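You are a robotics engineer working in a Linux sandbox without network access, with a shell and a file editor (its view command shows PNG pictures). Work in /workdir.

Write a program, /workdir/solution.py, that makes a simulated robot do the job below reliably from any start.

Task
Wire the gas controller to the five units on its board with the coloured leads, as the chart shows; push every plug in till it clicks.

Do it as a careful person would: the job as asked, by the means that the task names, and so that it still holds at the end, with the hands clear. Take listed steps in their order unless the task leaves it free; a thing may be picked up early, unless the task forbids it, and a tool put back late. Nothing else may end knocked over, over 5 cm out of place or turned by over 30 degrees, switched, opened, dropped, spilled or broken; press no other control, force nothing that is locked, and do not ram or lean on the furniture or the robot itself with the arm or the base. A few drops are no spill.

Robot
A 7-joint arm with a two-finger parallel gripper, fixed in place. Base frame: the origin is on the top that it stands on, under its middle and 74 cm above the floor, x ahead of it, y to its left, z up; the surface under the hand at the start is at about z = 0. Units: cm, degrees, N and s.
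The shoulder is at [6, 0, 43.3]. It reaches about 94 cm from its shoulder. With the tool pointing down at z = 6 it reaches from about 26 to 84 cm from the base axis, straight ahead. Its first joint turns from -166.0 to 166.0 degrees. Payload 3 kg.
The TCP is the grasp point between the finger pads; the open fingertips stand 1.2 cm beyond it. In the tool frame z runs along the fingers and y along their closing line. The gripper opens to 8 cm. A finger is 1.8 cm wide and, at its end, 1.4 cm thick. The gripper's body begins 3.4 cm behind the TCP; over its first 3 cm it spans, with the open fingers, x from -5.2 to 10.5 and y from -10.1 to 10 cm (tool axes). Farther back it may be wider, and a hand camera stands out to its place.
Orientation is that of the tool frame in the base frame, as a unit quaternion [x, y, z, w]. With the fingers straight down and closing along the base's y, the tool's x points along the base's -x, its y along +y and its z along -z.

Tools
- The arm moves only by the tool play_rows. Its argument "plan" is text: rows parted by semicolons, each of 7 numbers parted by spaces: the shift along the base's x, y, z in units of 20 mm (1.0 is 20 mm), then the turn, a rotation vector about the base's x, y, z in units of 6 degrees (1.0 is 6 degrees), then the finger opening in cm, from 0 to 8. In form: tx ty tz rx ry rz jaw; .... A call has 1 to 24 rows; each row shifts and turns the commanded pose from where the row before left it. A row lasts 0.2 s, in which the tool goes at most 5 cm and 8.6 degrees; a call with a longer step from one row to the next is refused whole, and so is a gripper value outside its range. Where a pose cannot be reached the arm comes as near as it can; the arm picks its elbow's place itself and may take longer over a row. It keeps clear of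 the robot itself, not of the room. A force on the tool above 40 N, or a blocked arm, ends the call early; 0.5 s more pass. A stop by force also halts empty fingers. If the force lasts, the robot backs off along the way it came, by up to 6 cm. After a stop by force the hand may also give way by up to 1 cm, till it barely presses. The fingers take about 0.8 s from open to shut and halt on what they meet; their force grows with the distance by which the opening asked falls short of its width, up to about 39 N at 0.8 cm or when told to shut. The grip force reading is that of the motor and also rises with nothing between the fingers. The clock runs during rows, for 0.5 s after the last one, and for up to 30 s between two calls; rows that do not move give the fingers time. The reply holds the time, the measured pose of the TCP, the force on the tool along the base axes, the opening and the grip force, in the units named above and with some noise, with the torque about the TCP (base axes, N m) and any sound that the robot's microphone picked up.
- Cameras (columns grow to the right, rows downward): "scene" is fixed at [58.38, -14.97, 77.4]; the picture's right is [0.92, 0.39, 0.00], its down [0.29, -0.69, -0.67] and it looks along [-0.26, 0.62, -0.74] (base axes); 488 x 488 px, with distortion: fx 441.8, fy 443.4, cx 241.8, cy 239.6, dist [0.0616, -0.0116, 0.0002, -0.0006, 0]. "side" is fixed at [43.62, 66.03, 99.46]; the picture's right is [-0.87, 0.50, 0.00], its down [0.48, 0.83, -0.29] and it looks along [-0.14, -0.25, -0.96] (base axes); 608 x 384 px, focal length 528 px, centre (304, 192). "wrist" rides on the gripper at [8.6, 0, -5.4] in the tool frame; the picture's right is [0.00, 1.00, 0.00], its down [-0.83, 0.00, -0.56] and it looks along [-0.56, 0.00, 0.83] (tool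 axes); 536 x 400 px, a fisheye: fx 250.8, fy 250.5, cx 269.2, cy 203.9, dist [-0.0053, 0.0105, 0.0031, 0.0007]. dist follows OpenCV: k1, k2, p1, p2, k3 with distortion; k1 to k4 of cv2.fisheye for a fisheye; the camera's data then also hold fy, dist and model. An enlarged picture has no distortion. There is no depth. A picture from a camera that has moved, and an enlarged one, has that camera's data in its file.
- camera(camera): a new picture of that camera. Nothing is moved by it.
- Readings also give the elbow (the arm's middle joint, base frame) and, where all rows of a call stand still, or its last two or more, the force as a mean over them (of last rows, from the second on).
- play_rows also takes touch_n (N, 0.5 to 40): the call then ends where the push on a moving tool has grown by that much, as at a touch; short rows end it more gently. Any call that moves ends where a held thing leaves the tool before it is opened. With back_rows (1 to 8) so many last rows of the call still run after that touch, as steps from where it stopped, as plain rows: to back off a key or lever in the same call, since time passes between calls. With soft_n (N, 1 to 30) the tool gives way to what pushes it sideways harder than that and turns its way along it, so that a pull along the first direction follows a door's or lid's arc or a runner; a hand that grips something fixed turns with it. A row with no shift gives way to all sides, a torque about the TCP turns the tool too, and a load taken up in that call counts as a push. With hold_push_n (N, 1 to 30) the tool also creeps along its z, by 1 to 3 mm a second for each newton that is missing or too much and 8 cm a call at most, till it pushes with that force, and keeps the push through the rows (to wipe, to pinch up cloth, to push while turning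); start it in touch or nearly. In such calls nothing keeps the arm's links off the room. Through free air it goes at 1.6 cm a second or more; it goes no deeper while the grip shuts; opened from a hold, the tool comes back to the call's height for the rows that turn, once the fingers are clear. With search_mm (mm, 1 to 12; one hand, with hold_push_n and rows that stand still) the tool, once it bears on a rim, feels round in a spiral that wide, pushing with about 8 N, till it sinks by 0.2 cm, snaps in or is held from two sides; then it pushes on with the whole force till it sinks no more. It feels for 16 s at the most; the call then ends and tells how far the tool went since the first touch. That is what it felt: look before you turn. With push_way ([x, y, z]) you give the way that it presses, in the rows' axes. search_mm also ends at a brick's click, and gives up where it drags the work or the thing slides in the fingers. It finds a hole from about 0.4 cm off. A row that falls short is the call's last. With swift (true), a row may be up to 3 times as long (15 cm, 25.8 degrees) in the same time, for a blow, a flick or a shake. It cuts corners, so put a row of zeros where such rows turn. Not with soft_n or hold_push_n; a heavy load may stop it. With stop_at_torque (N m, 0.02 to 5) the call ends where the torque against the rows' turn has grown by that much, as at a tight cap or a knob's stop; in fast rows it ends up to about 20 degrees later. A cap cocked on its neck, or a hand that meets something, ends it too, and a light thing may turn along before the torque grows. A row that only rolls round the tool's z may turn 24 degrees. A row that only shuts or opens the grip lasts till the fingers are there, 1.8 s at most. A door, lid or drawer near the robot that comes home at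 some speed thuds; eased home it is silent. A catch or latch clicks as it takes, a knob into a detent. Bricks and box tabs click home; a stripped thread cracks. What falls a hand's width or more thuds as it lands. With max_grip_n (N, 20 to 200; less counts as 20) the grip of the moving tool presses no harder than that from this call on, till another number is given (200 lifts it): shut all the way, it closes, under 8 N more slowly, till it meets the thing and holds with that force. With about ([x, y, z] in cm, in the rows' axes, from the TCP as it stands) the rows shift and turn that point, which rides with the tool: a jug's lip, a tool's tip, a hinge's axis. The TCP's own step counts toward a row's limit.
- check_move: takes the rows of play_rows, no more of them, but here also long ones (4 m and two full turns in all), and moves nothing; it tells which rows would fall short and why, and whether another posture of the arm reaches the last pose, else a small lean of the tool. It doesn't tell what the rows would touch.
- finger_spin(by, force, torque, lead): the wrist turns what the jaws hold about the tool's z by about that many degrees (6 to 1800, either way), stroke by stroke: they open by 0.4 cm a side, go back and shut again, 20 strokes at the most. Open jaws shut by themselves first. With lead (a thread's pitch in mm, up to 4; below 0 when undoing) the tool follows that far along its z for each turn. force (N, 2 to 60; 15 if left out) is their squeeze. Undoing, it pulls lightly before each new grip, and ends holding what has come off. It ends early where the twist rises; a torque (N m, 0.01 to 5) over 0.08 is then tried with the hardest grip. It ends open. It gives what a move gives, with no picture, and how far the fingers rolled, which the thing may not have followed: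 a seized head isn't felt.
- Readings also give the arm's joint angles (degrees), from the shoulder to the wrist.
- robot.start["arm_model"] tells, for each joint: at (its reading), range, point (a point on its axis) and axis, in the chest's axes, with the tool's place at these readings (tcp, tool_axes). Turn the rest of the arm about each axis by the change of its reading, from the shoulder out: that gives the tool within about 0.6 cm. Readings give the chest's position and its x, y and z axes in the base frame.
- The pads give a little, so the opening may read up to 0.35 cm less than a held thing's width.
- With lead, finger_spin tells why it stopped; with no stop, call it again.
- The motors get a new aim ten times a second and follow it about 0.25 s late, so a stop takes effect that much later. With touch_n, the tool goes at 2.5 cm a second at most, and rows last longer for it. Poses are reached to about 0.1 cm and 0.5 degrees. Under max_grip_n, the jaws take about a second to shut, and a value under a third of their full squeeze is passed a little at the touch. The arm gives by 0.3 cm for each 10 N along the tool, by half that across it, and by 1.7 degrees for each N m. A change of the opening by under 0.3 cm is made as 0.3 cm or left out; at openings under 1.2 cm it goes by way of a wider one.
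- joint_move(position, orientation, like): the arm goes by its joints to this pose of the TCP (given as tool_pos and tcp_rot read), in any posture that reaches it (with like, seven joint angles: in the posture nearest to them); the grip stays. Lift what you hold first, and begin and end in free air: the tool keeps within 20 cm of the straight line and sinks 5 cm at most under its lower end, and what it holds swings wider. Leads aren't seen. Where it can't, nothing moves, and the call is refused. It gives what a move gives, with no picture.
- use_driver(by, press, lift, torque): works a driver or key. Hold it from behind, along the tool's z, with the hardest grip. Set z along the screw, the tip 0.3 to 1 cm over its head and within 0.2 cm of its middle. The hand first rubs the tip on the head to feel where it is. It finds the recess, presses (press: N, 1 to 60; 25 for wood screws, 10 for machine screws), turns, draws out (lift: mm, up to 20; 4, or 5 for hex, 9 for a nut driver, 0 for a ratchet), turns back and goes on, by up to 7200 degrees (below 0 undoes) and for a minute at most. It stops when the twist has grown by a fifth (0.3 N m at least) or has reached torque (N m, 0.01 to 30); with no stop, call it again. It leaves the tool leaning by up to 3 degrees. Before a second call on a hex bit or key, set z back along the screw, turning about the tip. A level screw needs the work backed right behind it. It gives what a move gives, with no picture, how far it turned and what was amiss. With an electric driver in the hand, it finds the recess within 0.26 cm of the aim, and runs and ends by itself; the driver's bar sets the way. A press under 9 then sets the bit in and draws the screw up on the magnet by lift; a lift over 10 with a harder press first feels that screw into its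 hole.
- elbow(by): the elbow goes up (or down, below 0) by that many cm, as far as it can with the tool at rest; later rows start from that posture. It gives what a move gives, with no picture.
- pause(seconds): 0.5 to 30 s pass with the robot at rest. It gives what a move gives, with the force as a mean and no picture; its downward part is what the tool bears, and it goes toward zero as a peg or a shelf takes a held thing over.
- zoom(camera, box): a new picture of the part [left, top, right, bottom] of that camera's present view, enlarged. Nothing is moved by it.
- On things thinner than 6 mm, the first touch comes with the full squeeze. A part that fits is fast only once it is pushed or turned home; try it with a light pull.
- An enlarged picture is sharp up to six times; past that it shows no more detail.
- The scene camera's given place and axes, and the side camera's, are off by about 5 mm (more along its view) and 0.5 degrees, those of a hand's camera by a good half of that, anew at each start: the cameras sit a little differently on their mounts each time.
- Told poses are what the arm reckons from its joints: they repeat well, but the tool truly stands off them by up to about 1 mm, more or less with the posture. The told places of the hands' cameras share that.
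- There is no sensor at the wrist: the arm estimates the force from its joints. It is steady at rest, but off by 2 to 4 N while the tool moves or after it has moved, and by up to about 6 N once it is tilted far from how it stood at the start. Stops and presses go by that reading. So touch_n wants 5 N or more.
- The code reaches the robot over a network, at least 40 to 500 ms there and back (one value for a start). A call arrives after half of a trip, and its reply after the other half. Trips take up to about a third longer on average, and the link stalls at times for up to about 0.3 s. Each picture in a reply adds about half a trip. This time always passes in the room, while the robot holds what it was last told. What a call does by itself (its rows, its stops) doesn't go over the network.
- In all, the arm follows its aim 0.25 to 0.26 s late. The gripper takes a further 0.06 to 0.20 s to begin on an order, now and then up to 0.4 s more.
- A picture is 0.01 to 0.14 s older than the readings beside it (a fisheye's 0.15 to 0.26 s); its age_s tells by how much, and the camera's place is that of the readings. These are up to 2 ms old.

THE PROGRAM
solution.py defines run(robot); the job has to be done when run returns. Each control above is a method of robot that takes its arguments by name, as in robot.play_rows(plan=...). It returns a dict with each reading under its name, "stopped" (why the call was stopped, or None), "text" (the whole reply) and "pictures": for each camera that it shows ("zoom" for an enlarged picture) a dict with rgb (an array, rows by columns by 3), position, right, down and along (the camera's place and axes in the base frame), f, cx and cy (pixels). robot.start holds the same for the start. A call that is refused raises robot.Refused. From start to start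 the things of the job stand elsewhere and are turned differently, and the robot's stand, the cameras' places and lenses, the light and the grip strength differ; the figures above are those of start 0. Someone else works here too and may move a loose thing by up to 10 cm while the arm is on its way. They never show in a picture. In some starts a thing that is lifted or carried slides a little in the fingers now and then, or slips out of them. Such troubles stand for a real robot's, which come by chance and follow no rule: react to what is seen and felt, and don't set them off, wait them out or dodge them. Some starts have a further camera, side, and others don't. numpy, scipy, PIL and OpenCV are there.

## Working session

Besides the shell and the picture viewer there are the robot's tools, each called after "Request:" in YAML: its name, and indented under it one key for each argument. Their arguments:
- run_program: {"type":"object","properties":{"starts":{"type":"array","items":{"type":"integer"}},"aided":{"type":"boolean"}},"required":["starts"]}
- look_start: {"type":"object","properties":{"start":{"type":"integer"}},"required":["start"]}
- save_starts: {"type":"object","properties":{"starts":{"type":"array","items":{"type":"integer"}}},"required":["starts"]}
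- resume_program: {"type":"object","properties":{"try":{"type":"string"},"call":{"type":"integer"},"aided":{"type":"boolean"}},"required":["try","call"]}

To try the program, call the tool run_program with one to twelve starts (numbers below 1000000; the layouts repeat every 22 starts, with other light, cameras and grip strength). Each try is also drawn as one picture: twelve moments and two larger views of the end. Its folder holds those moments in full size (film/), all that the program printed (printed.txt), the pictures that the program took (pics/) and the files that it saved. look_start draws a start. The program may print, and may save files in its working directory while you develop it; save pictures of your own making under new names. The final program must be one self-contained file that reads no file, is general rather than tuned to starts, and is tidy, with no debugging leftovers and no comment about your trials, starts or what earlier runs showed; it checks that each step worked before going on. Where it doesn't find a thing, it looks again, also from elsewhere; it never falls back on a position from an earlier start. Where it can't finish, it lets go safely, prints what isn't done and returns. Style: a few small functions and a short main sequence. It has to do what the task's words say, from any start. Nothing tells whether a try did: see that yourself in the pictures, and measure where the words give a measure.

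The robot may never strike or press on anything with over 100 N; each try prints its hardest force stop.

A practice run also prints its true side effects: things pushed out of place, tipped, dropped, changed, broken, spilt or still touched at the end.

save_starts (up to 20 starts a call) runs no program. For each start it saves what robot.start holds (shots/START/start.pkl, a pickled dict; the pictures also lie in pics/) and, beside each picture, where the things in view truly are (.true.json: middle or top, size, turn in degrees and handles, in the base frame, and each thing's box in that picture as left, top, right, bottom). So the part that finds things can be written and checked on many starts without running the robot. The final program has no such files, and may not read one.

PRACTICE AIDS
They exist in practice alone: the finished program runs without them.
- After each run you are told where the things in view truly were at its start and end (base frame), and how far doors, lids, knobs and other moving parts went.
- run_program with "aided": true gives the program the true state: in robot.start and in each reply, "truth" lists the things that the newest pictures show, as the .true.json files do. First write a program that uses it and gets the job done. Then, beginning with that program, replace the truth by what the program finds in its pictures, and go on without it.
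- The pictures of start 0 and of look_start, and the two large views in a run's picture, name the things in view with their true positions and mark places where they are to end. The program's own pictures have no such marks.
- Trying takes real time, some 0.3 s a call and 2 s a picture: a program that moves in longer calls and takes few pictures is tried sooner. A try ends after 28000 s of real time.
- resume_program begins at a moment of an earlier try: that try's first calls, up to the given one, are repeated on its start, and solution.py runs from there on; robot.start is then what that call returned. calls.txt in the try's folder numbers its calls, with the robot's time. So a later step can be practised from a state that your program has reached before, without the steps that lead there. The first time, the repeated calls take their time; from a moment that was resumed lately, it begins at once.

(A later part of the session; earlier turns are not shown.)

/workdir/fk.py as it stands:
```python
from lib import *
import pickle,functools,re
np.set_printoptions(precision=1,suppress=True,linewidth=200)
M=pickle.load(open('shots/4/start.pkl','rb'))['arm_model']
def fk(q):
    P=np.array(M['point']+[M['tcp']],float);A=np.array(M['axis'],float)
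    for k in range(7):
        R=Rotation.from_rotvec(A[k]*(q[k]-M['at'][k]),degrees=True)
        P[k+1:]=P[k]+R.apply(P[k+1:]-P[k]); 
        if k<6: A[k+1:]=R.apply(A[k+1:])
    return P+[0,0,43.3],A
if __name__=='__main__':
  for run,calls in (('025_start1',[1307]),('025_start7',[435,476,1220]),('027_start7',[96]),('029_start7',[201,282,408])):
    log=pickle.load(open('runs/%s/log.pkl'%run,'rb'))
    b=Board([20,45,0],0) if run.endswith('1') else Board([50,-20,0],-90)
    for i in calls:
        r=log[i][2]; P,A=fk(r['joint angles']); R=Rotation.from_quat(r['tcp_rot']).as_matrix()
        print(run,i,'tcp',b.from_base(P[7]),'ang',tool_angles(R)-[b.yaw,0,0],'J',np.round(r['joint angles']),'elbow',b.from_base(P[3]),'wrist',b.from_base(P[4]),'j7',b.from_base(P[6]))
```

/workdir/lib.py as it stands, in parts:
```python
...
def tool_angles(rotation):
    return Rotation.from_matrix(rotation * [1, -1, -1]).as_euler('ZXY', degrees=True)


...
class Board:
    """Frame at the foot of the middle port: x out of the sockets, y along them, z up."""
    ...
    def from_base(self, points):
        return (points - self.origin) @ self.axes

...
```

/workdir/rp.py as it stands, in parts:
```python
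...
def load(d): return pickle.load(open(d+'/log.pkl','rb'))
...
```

Request:
run_program:
  starts: [1,2,3,4,5,7,9,10,12,15,18,21]
  aided: true

```text
start 1: the program ran to its end; ended at 898 s after 546 calls; force stops 0; side effects: none; picture: runs/035_start1/film.png
truly, at the start (base frame, cm): white lead middle [35.1, 40.1, 0.3]; white plug middle [35.9, 16.2, 0.8], turned -179.0 degrees; white plug middle [32.0, 63.7, 0.8], turned 12.0 degrees; green lead middle [38.2, 51.5, 0.3]; green plug middle [44.5, 28.4, 0.8], turned -160.0 degrees; green plug middle [33.5, 75.0, 0.8], turned 13.0 degrees; blue lead middle [25.8, 44.1, 0.3]; blue plug middle [25.8, 20.2, 0.8], turned -180.0 degrees; blue plug middle [25.8, 68.0, 0.8], turned 0.0 degrees; red lead middle [30.1, 44.9, 0.3]; red plug middle [29.9, 21.0, 0.8], turned 179.0 degrees; red plug middle [30.4, 68.8, 0.8], turned 0.0 degrees; yellow lead middle [43.7, 49.2, 0.4]; yellow plug middle [37.3, 26.7, 0.8], turned 157.0 degrees; yellow plug middle [44.6, 72.9, 0.8], turned 2.0 degrees; wiring chart middle [-3.2, 48.9, 13.3], turned 92.0 degrees
truly, at the end (base frame, cm): white lead middle [31.2, 34.1, 1.5]; white plug middle [21.1, 19.5, 3.4], turned 90.0 degrees; white plug middle [21.1, 41.8, 3.4], turned 92.0 degrees; green lead middle [33.6, 34.4, 1.5]; green plug middle [21.1, 28.5, 3.4], turned 89.0 degrees; green plug middle [21.1, 38.6, 3.4], turned 92.0 degrees; blue lead middle [33.2, 52.3, 1.5]; blue plug middle [21.2, 48.1, 3.4], turned 88.0 degrees; blue plug middle [21.1, 60.0, 3.4], turned 90.0 degrees; red lead middle [32.3, 54.4, 1.3]; red plug middle [21.2, 45.0, 3.4], turned 89.0 degrees; red plug middle [21.1, 67.5, 3.4], turned 89.0 degrees; yellow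 lead middle [32.6, 62.3, 1.6]; yellow plug middle [21.1, 51.4, 3.4], turned 91.0 degrees; yellow plug middle [21.1, 75.0, 3.4], turned 89.0 degrees; wiring chart middle [-3.2, 48.9, 13.3], turned 92.0 degrees
All five leads are connected.

start 2: the program ran to its end; ended at 2012 s after 955 calls; force stops 0; side effects: none; picture: runs/035_start2/film.png
truly, at the start (base frame, cm): white lead middle [32.1, 32.5, 0.3]; white plug middle [32.2, 8.6, 0.8], turned -180.0 degrees; white plug middle [32.1, 56.4, 0.8], turned 0.0 degrees; green lead middle [43.3, 43.6, 0.3]; green plug middle [42.7, 19.7, 0.8], turned 179.0 degrees; green plug middle [43.9, 67.5, 0.8], turned -1.0 degrees; blue lead middle [23.9, 34.5, 0.5]; blue plug middle [20.6, 10.9, 0.8], turned 174.0 degrees; blue plug middle [26.1, 58.0, 0.8], turned 4.0 degrees; red lead middle [23.6, 51.3, 0.3]; red plug middle [23.5, 27.4, 0.8], turned 176.0 degrees; red plug middle [24.1, 75.1, 0.8], turned 0.0 degrees; yellow lead middle [38.5, 40.3, 0.3]; yellow plug middle [37.0, 16.4, 0.8], turned 176.0 degrees; yellow plug middle [40.0, 64.1, 0.8], turned -4.0 degrees; wiring chart middle [-6.5, 44.6, 13.3], turned 93.0 degrees
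truly, at the end (base frame, cm): white lead middle [32.7, 32.2, 1.5]; white plug middle [21.1, 19.5, 3.4], turned 91.0 degrees; white plug middle [21.4, 41.9, 3.3], turned 94.0 degrees; green lead middle [33.7, 33.5, 1.6]; green plug middle [21.1, 28.4, 3.4], turned 89.0 degrees; green plug middle [21.2, 38.7, 3.4], turned 93.0 degrees; blue lead middle [31.7, 48.7, 1.6]; blue plug middle [21.3, 48.1, 3.3], turned 86.0 degrees; blue plug middle [21.2, 60.1, 3.4], turned 93.0 degrees; red lead middle [32.4, 51.0, 1.4]; red plug middle [34.2, 31.2, 1.0], turned -164.0 degrees; red plug middle [21.2, 67.4, 3.4], turned 87.0 degrees; yellow lead middle [32.5, 62.4, 1.4]; yellow plug middle [21.1, 51.4, 3.4], turned 91.0 degrees; yellow plug middle [21.1, 75.0, 3.4], turned 90.0 degrees
Not done: these leads are not fully connected: red

start 3: the program ran to its end; ended at 945 s after 499 calls; force stops 0; side effects: none; picture: runs/035_start3/film.png
truly, at the start (base frame, cm): white lead middle [34.0, 39.9, 0.3]; white plug middle [34.2, 16.0, 0.8], turned -179.0 degrees; white plug middle [33.7, 63.8, 0.8], turned 1.0 degrees; green lead middle [41.8, 31.2, 0.3]; green plug middle [43.2, 7.4, 0.8], turned -177.0 degrees; green plug middle [40.3, 55.1, 0.8], turned 3.0 degrees; blue lead middle [24.7, 45.2, 0.3]; blue plug middle [24.5, 21.3, 0.8], turned 179.0 degrees; blue plug middle [25.0, 69.1, 0.8], turned -1.0 degrees; red lead middle [30.3, 50.8, 0.3]; red plug middle [30.0, 27.0, 0.8], turned 179.0 degrees; red plug middle [30.7, 74.7, 0.8], turned -1.0 degrees; yellow lead middle [38.1, 46.8, 0.3]; yellow plug middle [36.6, 22.9, 0.8], turned 176.0 degrees; yellow plug middle [39.6, 70.6, 0.8], turned -4.0 degrees; wiring chart middle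 [-4.4, 51.5, 13.3], turned 86.0 degrees
truly, at the end (base frame, cm): white lead middle [32.7, 31.6, 1.5]; white plug middle [21.1, 19.5, 3.4], turned 90.0 degrees; white plug middle [21.2, 41.8, 3.4], turned 92.0 degrees; green lead middle [33.6, 32.3, 1.6]; green plug middle [21.1, 28.5, 3.4], turned 89.0 degrees; green plug middle [21.1, 38.6, 3.4], turned 90.0 degrees; blue lead middle [33.6, 53.8, 1.6]; blue plug middle [21.2, 48.1, 3.4], turned 88.0 degrees; blue plug middle [21.1, 60.0, 3.4], turned 91.0 degrees; red lead middle [32.5, 54.7, 1.5]; red plug middle [21.2, 45.0, 3.4], turned 92.0 degrees; red plug middle [21.1, 67.4, 3.4], turned 89.0 degrees; yellow lead middle [32.6, 62.3, 1.6]; yellow plug middle [21.1, 51.4, 3.4], turned 90.0 degrees; yellow plug middle [21.1, 75.0, 3.4], turned 89.0 degrees; wiring chart middle [-4.4, 51.5, 13.3], turned 86.0 degrees
All five leads are connected.

start 4: the program ran to its end; ended at 942 s after 517 calls; force stops 0; side effects: pressed on yard wall with the arm or base; picture: runs/035_start4/film.png
truly, at the start (base frame, cm): white lead middle [56.8, -22.8, 0.4]; white plug middle [33.4, -23.2, 0.8], turned 99.0 degrees; white plug middle [80.4, -25.6, 0.8], turned -96.0 degrees; green lead middle [42.5, -44.2, 0.3]; green plug middle [18.6, -44.5, 0.8], turned 91.0 degrees; green plug middle [66.4, -44.0, 0.8], turned -89.0 degrees; blue lead middle [36.9, -22.6, 0.4]; blue plug middle [13.3, -19.0, 0.8], turned 77.0 degrees; blue plug middle [60.2, -28.0, 0.8], turned -110.0 degrees; red lead middle [50.5, -24.7, 0.4]; red plug middle [26.9, -23.9, 0.8], turned 81.0 degrees; red plug middle [73.9, -26.6, 0.8], turned -104.0 degrees; yellow lead middle [47.4, -33.1, 0.3]; yellow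 plug middle [23.9, -29.2, 0.8], turned 80.0 degrees; yellow plug middle [71.0, -37.1, 0.8], turned -99.0 degrees
truly, at the end (base frame, cm): white lead middle [38.9, -31.6, 1.4]; white plug middle [24.5, -21.2, 3.4], turned 2.0 degrees; white plug middle [46.9, -21.2, 3.4], turned 2.0 degrees; green lead middle [37.3, -33.6, 1.7]; green plug middle [33.4, -21.1, 3.4], turned -1.0 degrees; green plug middle [43.6, -21.2, 3.4], turned -1.0 degrees; blue lead middle [57.5, -33.4, 2.3]; blue plug middle [53.1, -21.2, 3.4], turned -2.0 degrees; blue plug middle [65.1, -21.2, 3.4], turned 3.0 degrees; red lead middle [58.7, -31.6, 1.2]; red plug middle [50.0, -21.2, 3.4], turned 2.0 degrees; red plug middle [72.5, -21.1, 3.4], turned -1.0 degrees; yellow lead middle [67.4, -32.6, 1.6]; yellow plug middle [56.4, -21.1, 3.4], turned 1.0 degrees; yellow plug middle [80.0, -21.2, 3.4], turned -1.0 degrees; wiring chart middle [46.2, 3.4, 13.3], turned -3.0 degrees
All five leads are connected.

start 5: the program ran to its end; ended at 920 s after 495 calls; force stops 0; side effects: none; picture: runs/035_start5/film.png
truly, at the start (base frame, cm): white lead middle [34.4, 39.6, 0.3]; white plug middle [33.8, 15.7, 0.8], turned 179.0 degrees; white plug middle [34.9, 63.5, 0.8], turned -1.0 degrees; green lead middle [43.8, 36.2, 0.3]; green plug middle [44.6, 12.4, 0.8], turned -178.0 degrees; green plug middle [43.0, 60.1, 0.8], turned 2.0 degrees; blue lead middle [24.4, 43.3, 0.3]; blue plug middle [23.4, 19.4, 0.8], turned 177.0 degrees; blue plug middle [25.5, 67.2, 0.8], turned -3.0 degrees; red lead middle [31.8, 47.4, 0.3]; red plug middle [30.6, 23.5, 0.8], turned 177.0 degrees; red plug middle [33.0, 71.2, 0.8], turned -3.0 degrees; yellow lead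 middle [38.8, 45.4, 0.3]; yellow plug middle [38.2, 21.5, 0.8], turned 179.0 degrees; yellow plug middle [39.4, 69.3, 0.8], turned -1.0 degrees
truly, at the end (base frame, cm): white lead middle [30.4, 34.5, 1.6]; white plug middle [21.1, 19.5, 3.4], turned 90.0 degrees; white plug middle [21.1, 41.8, 3.4], turned 91.0 degrees; green lead middle [33.6, 32.2, 1.7]; green plug middle [21.1, 28.4, 3.4], turned 88.0 degrees; green plug middle [21.1, 38.6, 3.4], turned 89.0 degrees; blue lead middle [33.3, 52.7, 1.4]; blue plug middle [21.2, 48.1, 3.4], turned 88.0 degrees; blue plug middle [21.1, 60.0, 3.4], turned 91.0 degrees; red lead middle [32.4, 54.5, 1.3]; red plug middle [21.2, 45.0, 3.4], turned 91.0 degrees; red plug middle [21.1, 67.4, 3.4], turned 88.0 degrees; yellow lead middle [32.6, 62.6, 1.7]; yellow plug middle [21.2, 51.4, 3.5], turned 90.0 degrees; yellow plug middle [21.1, 75.0, 3.4], turned 89.0 degrees; wiring chart middle [-5.3, 51.9, 13.3], turned 97.0 degrees
All five leads are connected.

start 7: the program ran to its end; ended at 806 s after 448 calls; force stops 0; side effects: none; picture: runs/035_start7/film.png
truly, at the start (base frame, cm): white lead middle [58.8, -34.5, 0.3]; white plug middle [34.9, -34.9, 0.8], turned 91.0 degrees; white plug middle [82.6, -34.0, 0.8], turned -89.0 degrees; green lead middle [44.1, -40.5, 0.3]; green plug middle [20.2, -39.4, 0.8], turned 87.0 degrees; green plug middle [67.9, -42.7, 0.8], turned -95.0 degrees; blue lead middle [53.6, -23.9, 0.3]; blue plug middle [29.7, -23.6, 0.8], turned 89.0 degrees; blue plug middle [77.5, -24.1, 0.8], turned -91.0 degrees; red lead middle [51.8, -28.7, 0.3]; red plug middle [27.9, -28.9, 0.8], turned 90.0 degrees; red plug middle [75.7, -28.6, 0.8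], turned -90.0 degrees; yellow lead middle [52.7, -41.3, 0.4]; yellow plug middle [30.3, -43.9, 0.8], turned 76.0 degrees; yellow plug middle [75.2, -35.6, 0.8], turned -88.0 degrees
truly, at the end (base frame, cm): white lead middle [36.4, -32.8, 1.5]; white plug middle [24.5, -21.1, 3.4], turned 0.0 degrees; white plug middle [46.8, -21.2, 3.4], turned 2.0 degrees; green lead middle [37.4, -33.6, 1.6]; green plug middle [33.5, -21.1, 3.4], turned -1.0 degrees; green plug middle [43.6, -21.1, 3.4], turned -1.0 degrees; blue lead middle [58.6, -33.7, 1.9]; blue plug middle [53.1, -21.2, 3.5], turned -3.0 degrees; blue plug middle [65.0, -21.1, 3.4], turned 1.0 degrees; red lead middle [60.4, -32.7, 1.4]; red plug middle [50.1, -21.2, 3.4], turned 3.0 degrees; red plug middle [72.4, -21.2, 3.4], turned -1.0 degrees; yellow lead middle [67.7, -32.7, 1.8]; yellow plug middle [56.4, -21.2, 3.4], turned 1.0 degrees; yellow plug middle [80.0, -21.2, 3.4], turned 0.0 degrees; wiring chart middle [47.6, 5.2, 13.3], turned 6.0 degrees
All five leads are connected.

start 9: the program ran to its end; ended at 1056 s after 510 calls; force stops 0; side effects: none; picture: runs/035_start9/film.png
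truly, at the start (base frame, cm): white lead middle [35.0, 39.9, 0.3]; white plug middle [37.2, 16.1, 0.8], turned -177.0 degrees; white plug middle [30.0, 63.2, 0.8], turned 15.0 degrees; green lead middle [37.4, 53.5, 0.3]; green plug middle [40.5, 29.8, 0.8], turned -173.0 degrees; green plug middle [34.3, 77.2, 0.8], turned 7.0 degrees; blue lead middle [26.6, 53.8, 0.4]; blue plug middle [25.6, 30.2, 0.8], turned -179.0 degrees; blue plug middle [28.5, 77.5, 0.8], turned 0.0 degrees; red lead middle [24.5, 43.2, 0.4]; red plug middle [23.9, 19.4, 0.8], turned -178.0 degrees; red plug middle [26.5, 67.0, 0.8], turned -9.0 degrees; yellow lead middle [30.5, 46.3, 0.3]; yellow plug middle [28.2, 22.5, 0.8], turned 174.0 degrees; yellow plug middle [32.9, 70.1, 0.8], turned -6.0 degrees
truly, at the end (base frame, cm): white lead middle [30.1, 35.3, 1.5]; white plug middle [21.1, 19.6, 3.4], turned 93.0 degrees; white plug middle [21.1, 41.8, 3.4], turned 92.0 degrees; green lead middle [33.6, 32.5, 1.6]; green plug middle [21.1, 28.5, 3.4], turned 89.0 degrees; green plug middle [21.1, 38.6, 3.4], turned 89.0 degrees; blue lead middle [33.3, 53.9, 1.8]; blue plug middle [21.2, 48.2, 3.4], turned 90.0 degrees; blue plug middle [21.1, 60.0, 3.4], turned 89.0 degrees; red lead middle [32.8, 55.5, 1.3]; red plug middle [21.2, 45.0, 3.4], turned 89.0 degrees; red plug middle [21.2, 67.5, 3.4], turned 89.0 degrees; yellow lead middle [29.4, 58.7, 1.5]; yellow plug middle [21.1, 51.4, 3.4], turned 90.0 degrees; yellow plug middle [21.1, 74.9, 3.4], turned 88.0 degrees; wiring chart middle [-4.5, 52.0, 13.3], turned 95.0 degrees
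All five leads are connected.

start 10: the program ran to its end; ended at 907 s after 456 calls; force stops 0; side effects: none; picture: runs/035_start10/film.png
truly, at the start (base frame, cm): white lead middle [26.7, 35.9, 0.3]; white plug middle [27.4, 12.1, 0.8], turned 178.0 degrees; white plug middle [22.6, 59.2, 0.8], turned 11.0 degrees; green lead middle [39.2, 35.2, 0.3]; green plug middle [36.2, 11.5, 0.8], turned 173.0 degrees; green plug middle [42.3, 58.9, 0.8], turned -7.0 degrees; blue lead middle [25.1, 45.9, 0.4]; blue plug middle [23.2, 22.3, 0.8], turned -177.0 degrees; blue plug middle [24.6, 69.1, 0.8], turned 15.0 degrees; red lead middle [30.5, 48.0, 0.3]; red plug middle [29.1, 24.1, 0.8], turned 177.0 degrees; red plug middle [31.9, 71.8, 0.8], turned -3.0 degrees; yellow lead middle [42.2, 42.7, 0.3]; yellow plug middle [39.3, 19.0, 0.8], turned 173.0 degrees; yellow plug middle [45.1, 66.5, 0.8], turned -7.0 degrees
truly, at the end (base frame, cm): white lead middle [31.4, 33.9, 1.5]; white plug middle [21.1, 19.5, 3.4], turned 90.0 degrees; white plug middle [21.2, 41.8, 3.4], turned 92.0 degrees; green lead middle [33.7, 33.2, 1.6]; green plug middle [21.1, 28.5, 3.4], turned 89.0 degrees; green plug middle [21.1, 38.6, 3.4], turned 91.0 degrees; blue lead middle [33.2, 52.2, 1.5]; blue plug middle [21.2, 48.1, 3.5], turned 88.0 degrees; blue plug middle [21.1, 60.0, 3.4], turned 91.0 degrees; red lead middle [32.3, 54.3, 1.3]; red plug middle [21.1, 45.0, 3.4], turned 91.0 degrees; red plug middle [21.1, 67.5, 3.4], turned 89.0 degrees; yellow lead middle [32.6, 62.4, 1.6]; yellow plug middle [21.1, 51.4, 3.4], turned 91.0 degrees; yellow plug middle [21.1, 74.9, 3.4], turned 89.0 degrees; wiring chart middle [-4.5, 54.3,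 13.3], turned 96.0 degrees
All five leads are connected.

start 12: the program ran to its end; ended at 1983 s after 899 calls; force stops 0; side effects: none; picture: runs/035_start12/film.png
truly, at the start (base frame, cm): white lead middle [32.6, 38.2, 0.4]; white plug middle [30.2, 14.6, 0.8], turned -179.0 degrees; white plug middle [35.2, 61.9, 0.8], turned -2.0 degrees; green lead middle [35.5, 30.7, 0.3]; green plug middle [31.5, 7.1, 0.8], turned 170.0 degrees; green plug middle [39.3, 54.3, 0.8], turned -6.0 degrees; blue lead middle [25.1, 47.3, 0.3]; blue plug middle [24.8, 23.4, 0.8], turned 179.0 degrees; blue plug middle [25.3, 71.2, 0.8], turned -1.0 degrees; red lead middle [29.8, 44.6, 0.5]; red plug middle [33.0, 21.3, 0.8], turned -164.0 degrees; red plug middle [35.5, 66.7, 0.8], turned -32.0 degrees; yellow lead middle [32.6, 56.9, 0.4]; yellow plug middle [38.5, 34.0, 0.8], turned -174.0 degrees; yellow plug middle [26.6, 79.8, 0.8], turned 10.0 degrees
truly, at the end (base frame, cm): white lead middle [30.0, 35.5, 1.6]; white plug middle [21.2, 19.6, 3.4], turned 93.0 degrees; white plug middle [21.1, 41.8, 3.4], turned 90.0 degrees; green lead middle [33.7, 33.3, 1.8]; green plug middle [21.2, 28.4, 3.4], turned 88.0 degrees; green plug middle [21.2, 38.5, 3.5], turned 88.0 degrees; blue lead middle [30.3, 47.9, 2.3]; blue plug middle [21.2, 48.3, 3.4], turned 93.0 degrees; blue plug middle [21.2, 59.9, 3.4], turned 87.0 degrees; red lead middle [31.6, 53.3, 1.6]; red plug middle [21.2, 45.1, 3.5], turned 92.0 degrees; red plug middle [21.2, 67.4, 3.4], turned 89.0 degrees; yellow lead middle [29.4, 57.9, 2.4]; yellow plug middle [21.2, 51.3, 3.4], turned 87.0 degrees; yellow plug middle [21.2, 74.9, 3.4], turned 87.0 degrees; wiring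 chart middle [-4.0, 49.6, 13.3], turned 95.0 degrees
All five leads are connected.

start 15: the program ran to its end; ended at 977 s after 514 calls; force stops 0; side effects: none; picture: runs/035_start15/film.png
truly, at the start (base frame, cm): white lead middle [32.0, 39.7, 0.3]; white plug middle [30.7, 15.8, 0.8], turned 177.0 degrees; white plug middle [33.2, 63.6, 0.8], turned -2.0 degrees; green lead middle [36.3, 31.9, 0.3]; green plug middle [30.6, 8.7, 0.8], turned 166.0 degrees; green plug middle [41.9, 55.1, 0.8], turned -14.0 degrees; blue lead middle [24.4, 45.2, 0.3]; blue plug middle [24.1, 21.3, 0.8], turned 179.0 degrees; blue plug middle [24.6, 69.1, 0.8], turned -1.0 degrees; red lead middle [31.8, 54.4, 0.3]; red plug middle [29.3, 30.7, 0.8], turned 173.0 degrees; red plug middle [34.7, 78.1, 0.8], turned -6.0 degrees; yellow lead middle [33.9, 46.8, 0.4]; yellow plug middle [28.0, 24.0, 0.8], turned 156.0 degrees; yellow plug middle [37.1, 70.4, 0.8], turned -8.0 degrees
truly, at the end (base frame, cm): white lead middle [30.8, 34.6, 1.5]; white plug middle [21.1, 19.6, 3.4], turned 92.0 degrees; white plug middle [21.1, 41.9, 3.4], turned 92.0 degrees; green lead middle [33.6, 32.3, 1.7]; green plug middle [21.2, 28.5, 3.4], turned 89.0 degrees; green plug middle [21.1, 38.6, 3.5], turned 89.0 degrees; blue lead middle [32.2, 54.9, 1.6]; blue plug middle [21.2, 48.1, 3.4], turned 88.0 degrees; blue plug middle [21.1, 60.0, 3.4], turned 92.0 degrees; red lead middle [32.4, 55.4, 1.3]; red plug middle [21.1, 45.0, 3.4], turned 88.0 degrees; red plug middle [21.1, 67.5, 3.4], turned 89.0 degrees; yellow lead middle [32.3, 62.0, 1.8]; yellow plug middle [21.1, 51.4, 3.5], turned -90.0 degrees; yellow plug middle [21.1, 75.0, 3.4],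 turned -91.0 degrees; wiring chart middle [-7.0, 48.3, 13.3], turned 89.0 degrees
All five leads are connected.

start 18: the program ran to its end; ended at 2087 s after 941 calls; force stops 0; side effects: none; picture: runs/035_start18/film.png
truly, at the start (base frame, cm): white lead middle [34.6, 41.1, 0.3]; white plug middle [33.6, 17.2, 0.8], turned 178.0 degrees; white plug middle [35.6, 64.9, 0.8], turned -2.0 degrees; green lead middle [45.3, 45.1, 0.3]; green plug middle [43.4, 21.3, 0.8], turned 176.0 degrees; green plug middle [47.1, 68.9, 0.8], turned -4.0 degrees; blue lead middle [23.9, 55.2, 0.7]; blue plug middle [21.7, 31.3, 0.9], turned 94.0 degrees; blue plug middle [25.0, 79.1, 0.9], turned 37.0 degrees; red lead middle [28.2, 48.7, 0.3]; red plug middle [29.2, 24.8, 0.8], turned -178.0 degrees; red plug middle [27.2, 72.6, 0.8], turned 2.0 degrees; yellow lead middle [24.2, 35.0, 0.4]; yellow plug middle [24.4, 11.1, 0.8], turned -177.0 degrees; yellow plug middle [25.7, 58.7, 1.1], turned -7.0 degrees; wiring chart middle [-4.9, 53.8, 13.3], turned 92.0 degrees
truly, at the end (base frame, cm): white lead middle [30.5, 35.2, 1.9]; white plug middle [21.1, 19.6, 3.4], turned 93.0 degrees; white plug middle [21.2, 41.9, 3.4], turned 93.0 degrees; green lead middle [31.8, 37.9, 1.8]; green plug middle [21.2, 28.6, 3.4], turned 93.0 degrees; green plug middle [21.1, 38.6, 3.4], turned 92.0 degrees; blue lead middle [32.9, 42.9, 1.7]; blue plug middle [41.4, 21.7, 0.9], turned -148.0 degrees; blue plug middle [21.1, 60.0, 3.4], turned 89.0 degrees; red lead middle [32.2, 54.8, 1.3]; red plug middle [21.2, 45.0, 3.3], turned 90.0 degrees; red plug middle [21.2, 67.5, 3.4], turned 89.0 degrees; yellow lead middle [28.8, 57.8, 2.0]; yellow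 plug middle [21.2, 51.3, 3.4], turned 87.0 degrees; yellow plug middle [21.2, 74.9, 3.4], turned 87.0 degrees
Not done: these leads are not fully connected: blue

start 21: the program ran to its end; ended at 1794 s after 883 calls; force stops 1, the hardest at 40 N; side effects: none; picture: runs/035_start21/film.png
truly, at the start (base frame, cm): white lead middle [28.1, 29.1, 0.4]; white plug middle [33.7, 5.9, 0.8], turned -168.0 degrees; white plug middle [22.2, 52.3, 0.8], turned 14.0 degrees; green lead middle [45.7, 44.6, 0.3]; green plug middle [42.6, 20.9, 0.8], turned 173.0 degrees; green plug middle [48.7, 68.3, 0.8], turned -7.0 degrees; blue lead middle [24.0, 37.2, 0.3]; blue plug middle [24.9, 13.4, 0.8], turned -178.0 degrees; blue plug middle [22.9, 61.1, 0.8], turned 4.0 degrees; red lead middle [30.2, 53.2, 0.4]; red plug middle [30.3, 29.4, 0.8], turned 178.0 degrees; red plug middle [30.3, 77.1, 0.8], turned 0.0 degrees; yellow lead middle [31.4, 38.3, 0.5]; yellow plug middle [27.3, 15.3, 0.8], turned 156.0 degrees; yellow plug middle [31.9, 62.2, 0.8], turned -1.0 degrees
truly, at the end (base frame, cm): white lead middle [30.1, 34.7, 1.6]; white plug middle [21.2, 19.6, 3.4], turned 93.0 degrees; white plug middle [21.2, 41.9, 3.4], turned 93.0 degrees; green lead middle [31.7, 38.3, 1.6]; green plug middle [21.1, 28.5, 3.4], turned 92.0 degrees; green plug middle [21.2, 38.7, 3.4], turned 93.0 degrees; blue lead middle [37.9, 31.8, 0.9]; blue plug middle [43.5, 17.0, 1.1], turned -6.0 degrees; blue plug middle [35.3, 50.7, 0.8], turned -157.0 degrees; red lead middle [31.1, 58.5, 1.4]; red plug middle [21.2, 45.0, 3.4], turned 91.0 degrees; red plug middle [21.1, 67.5, 3.4], turned 92.0 degrees; yellow lead middle [29.4, 58.0, 1.8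]; yellow plug middle [21.3, 51.3, 3.3], turned 86.0 degrees; yellow plug middle [21.2, 74.9, 3.4], turned 87.0 degrees
Not done: these leads are not fully connected: blue
```

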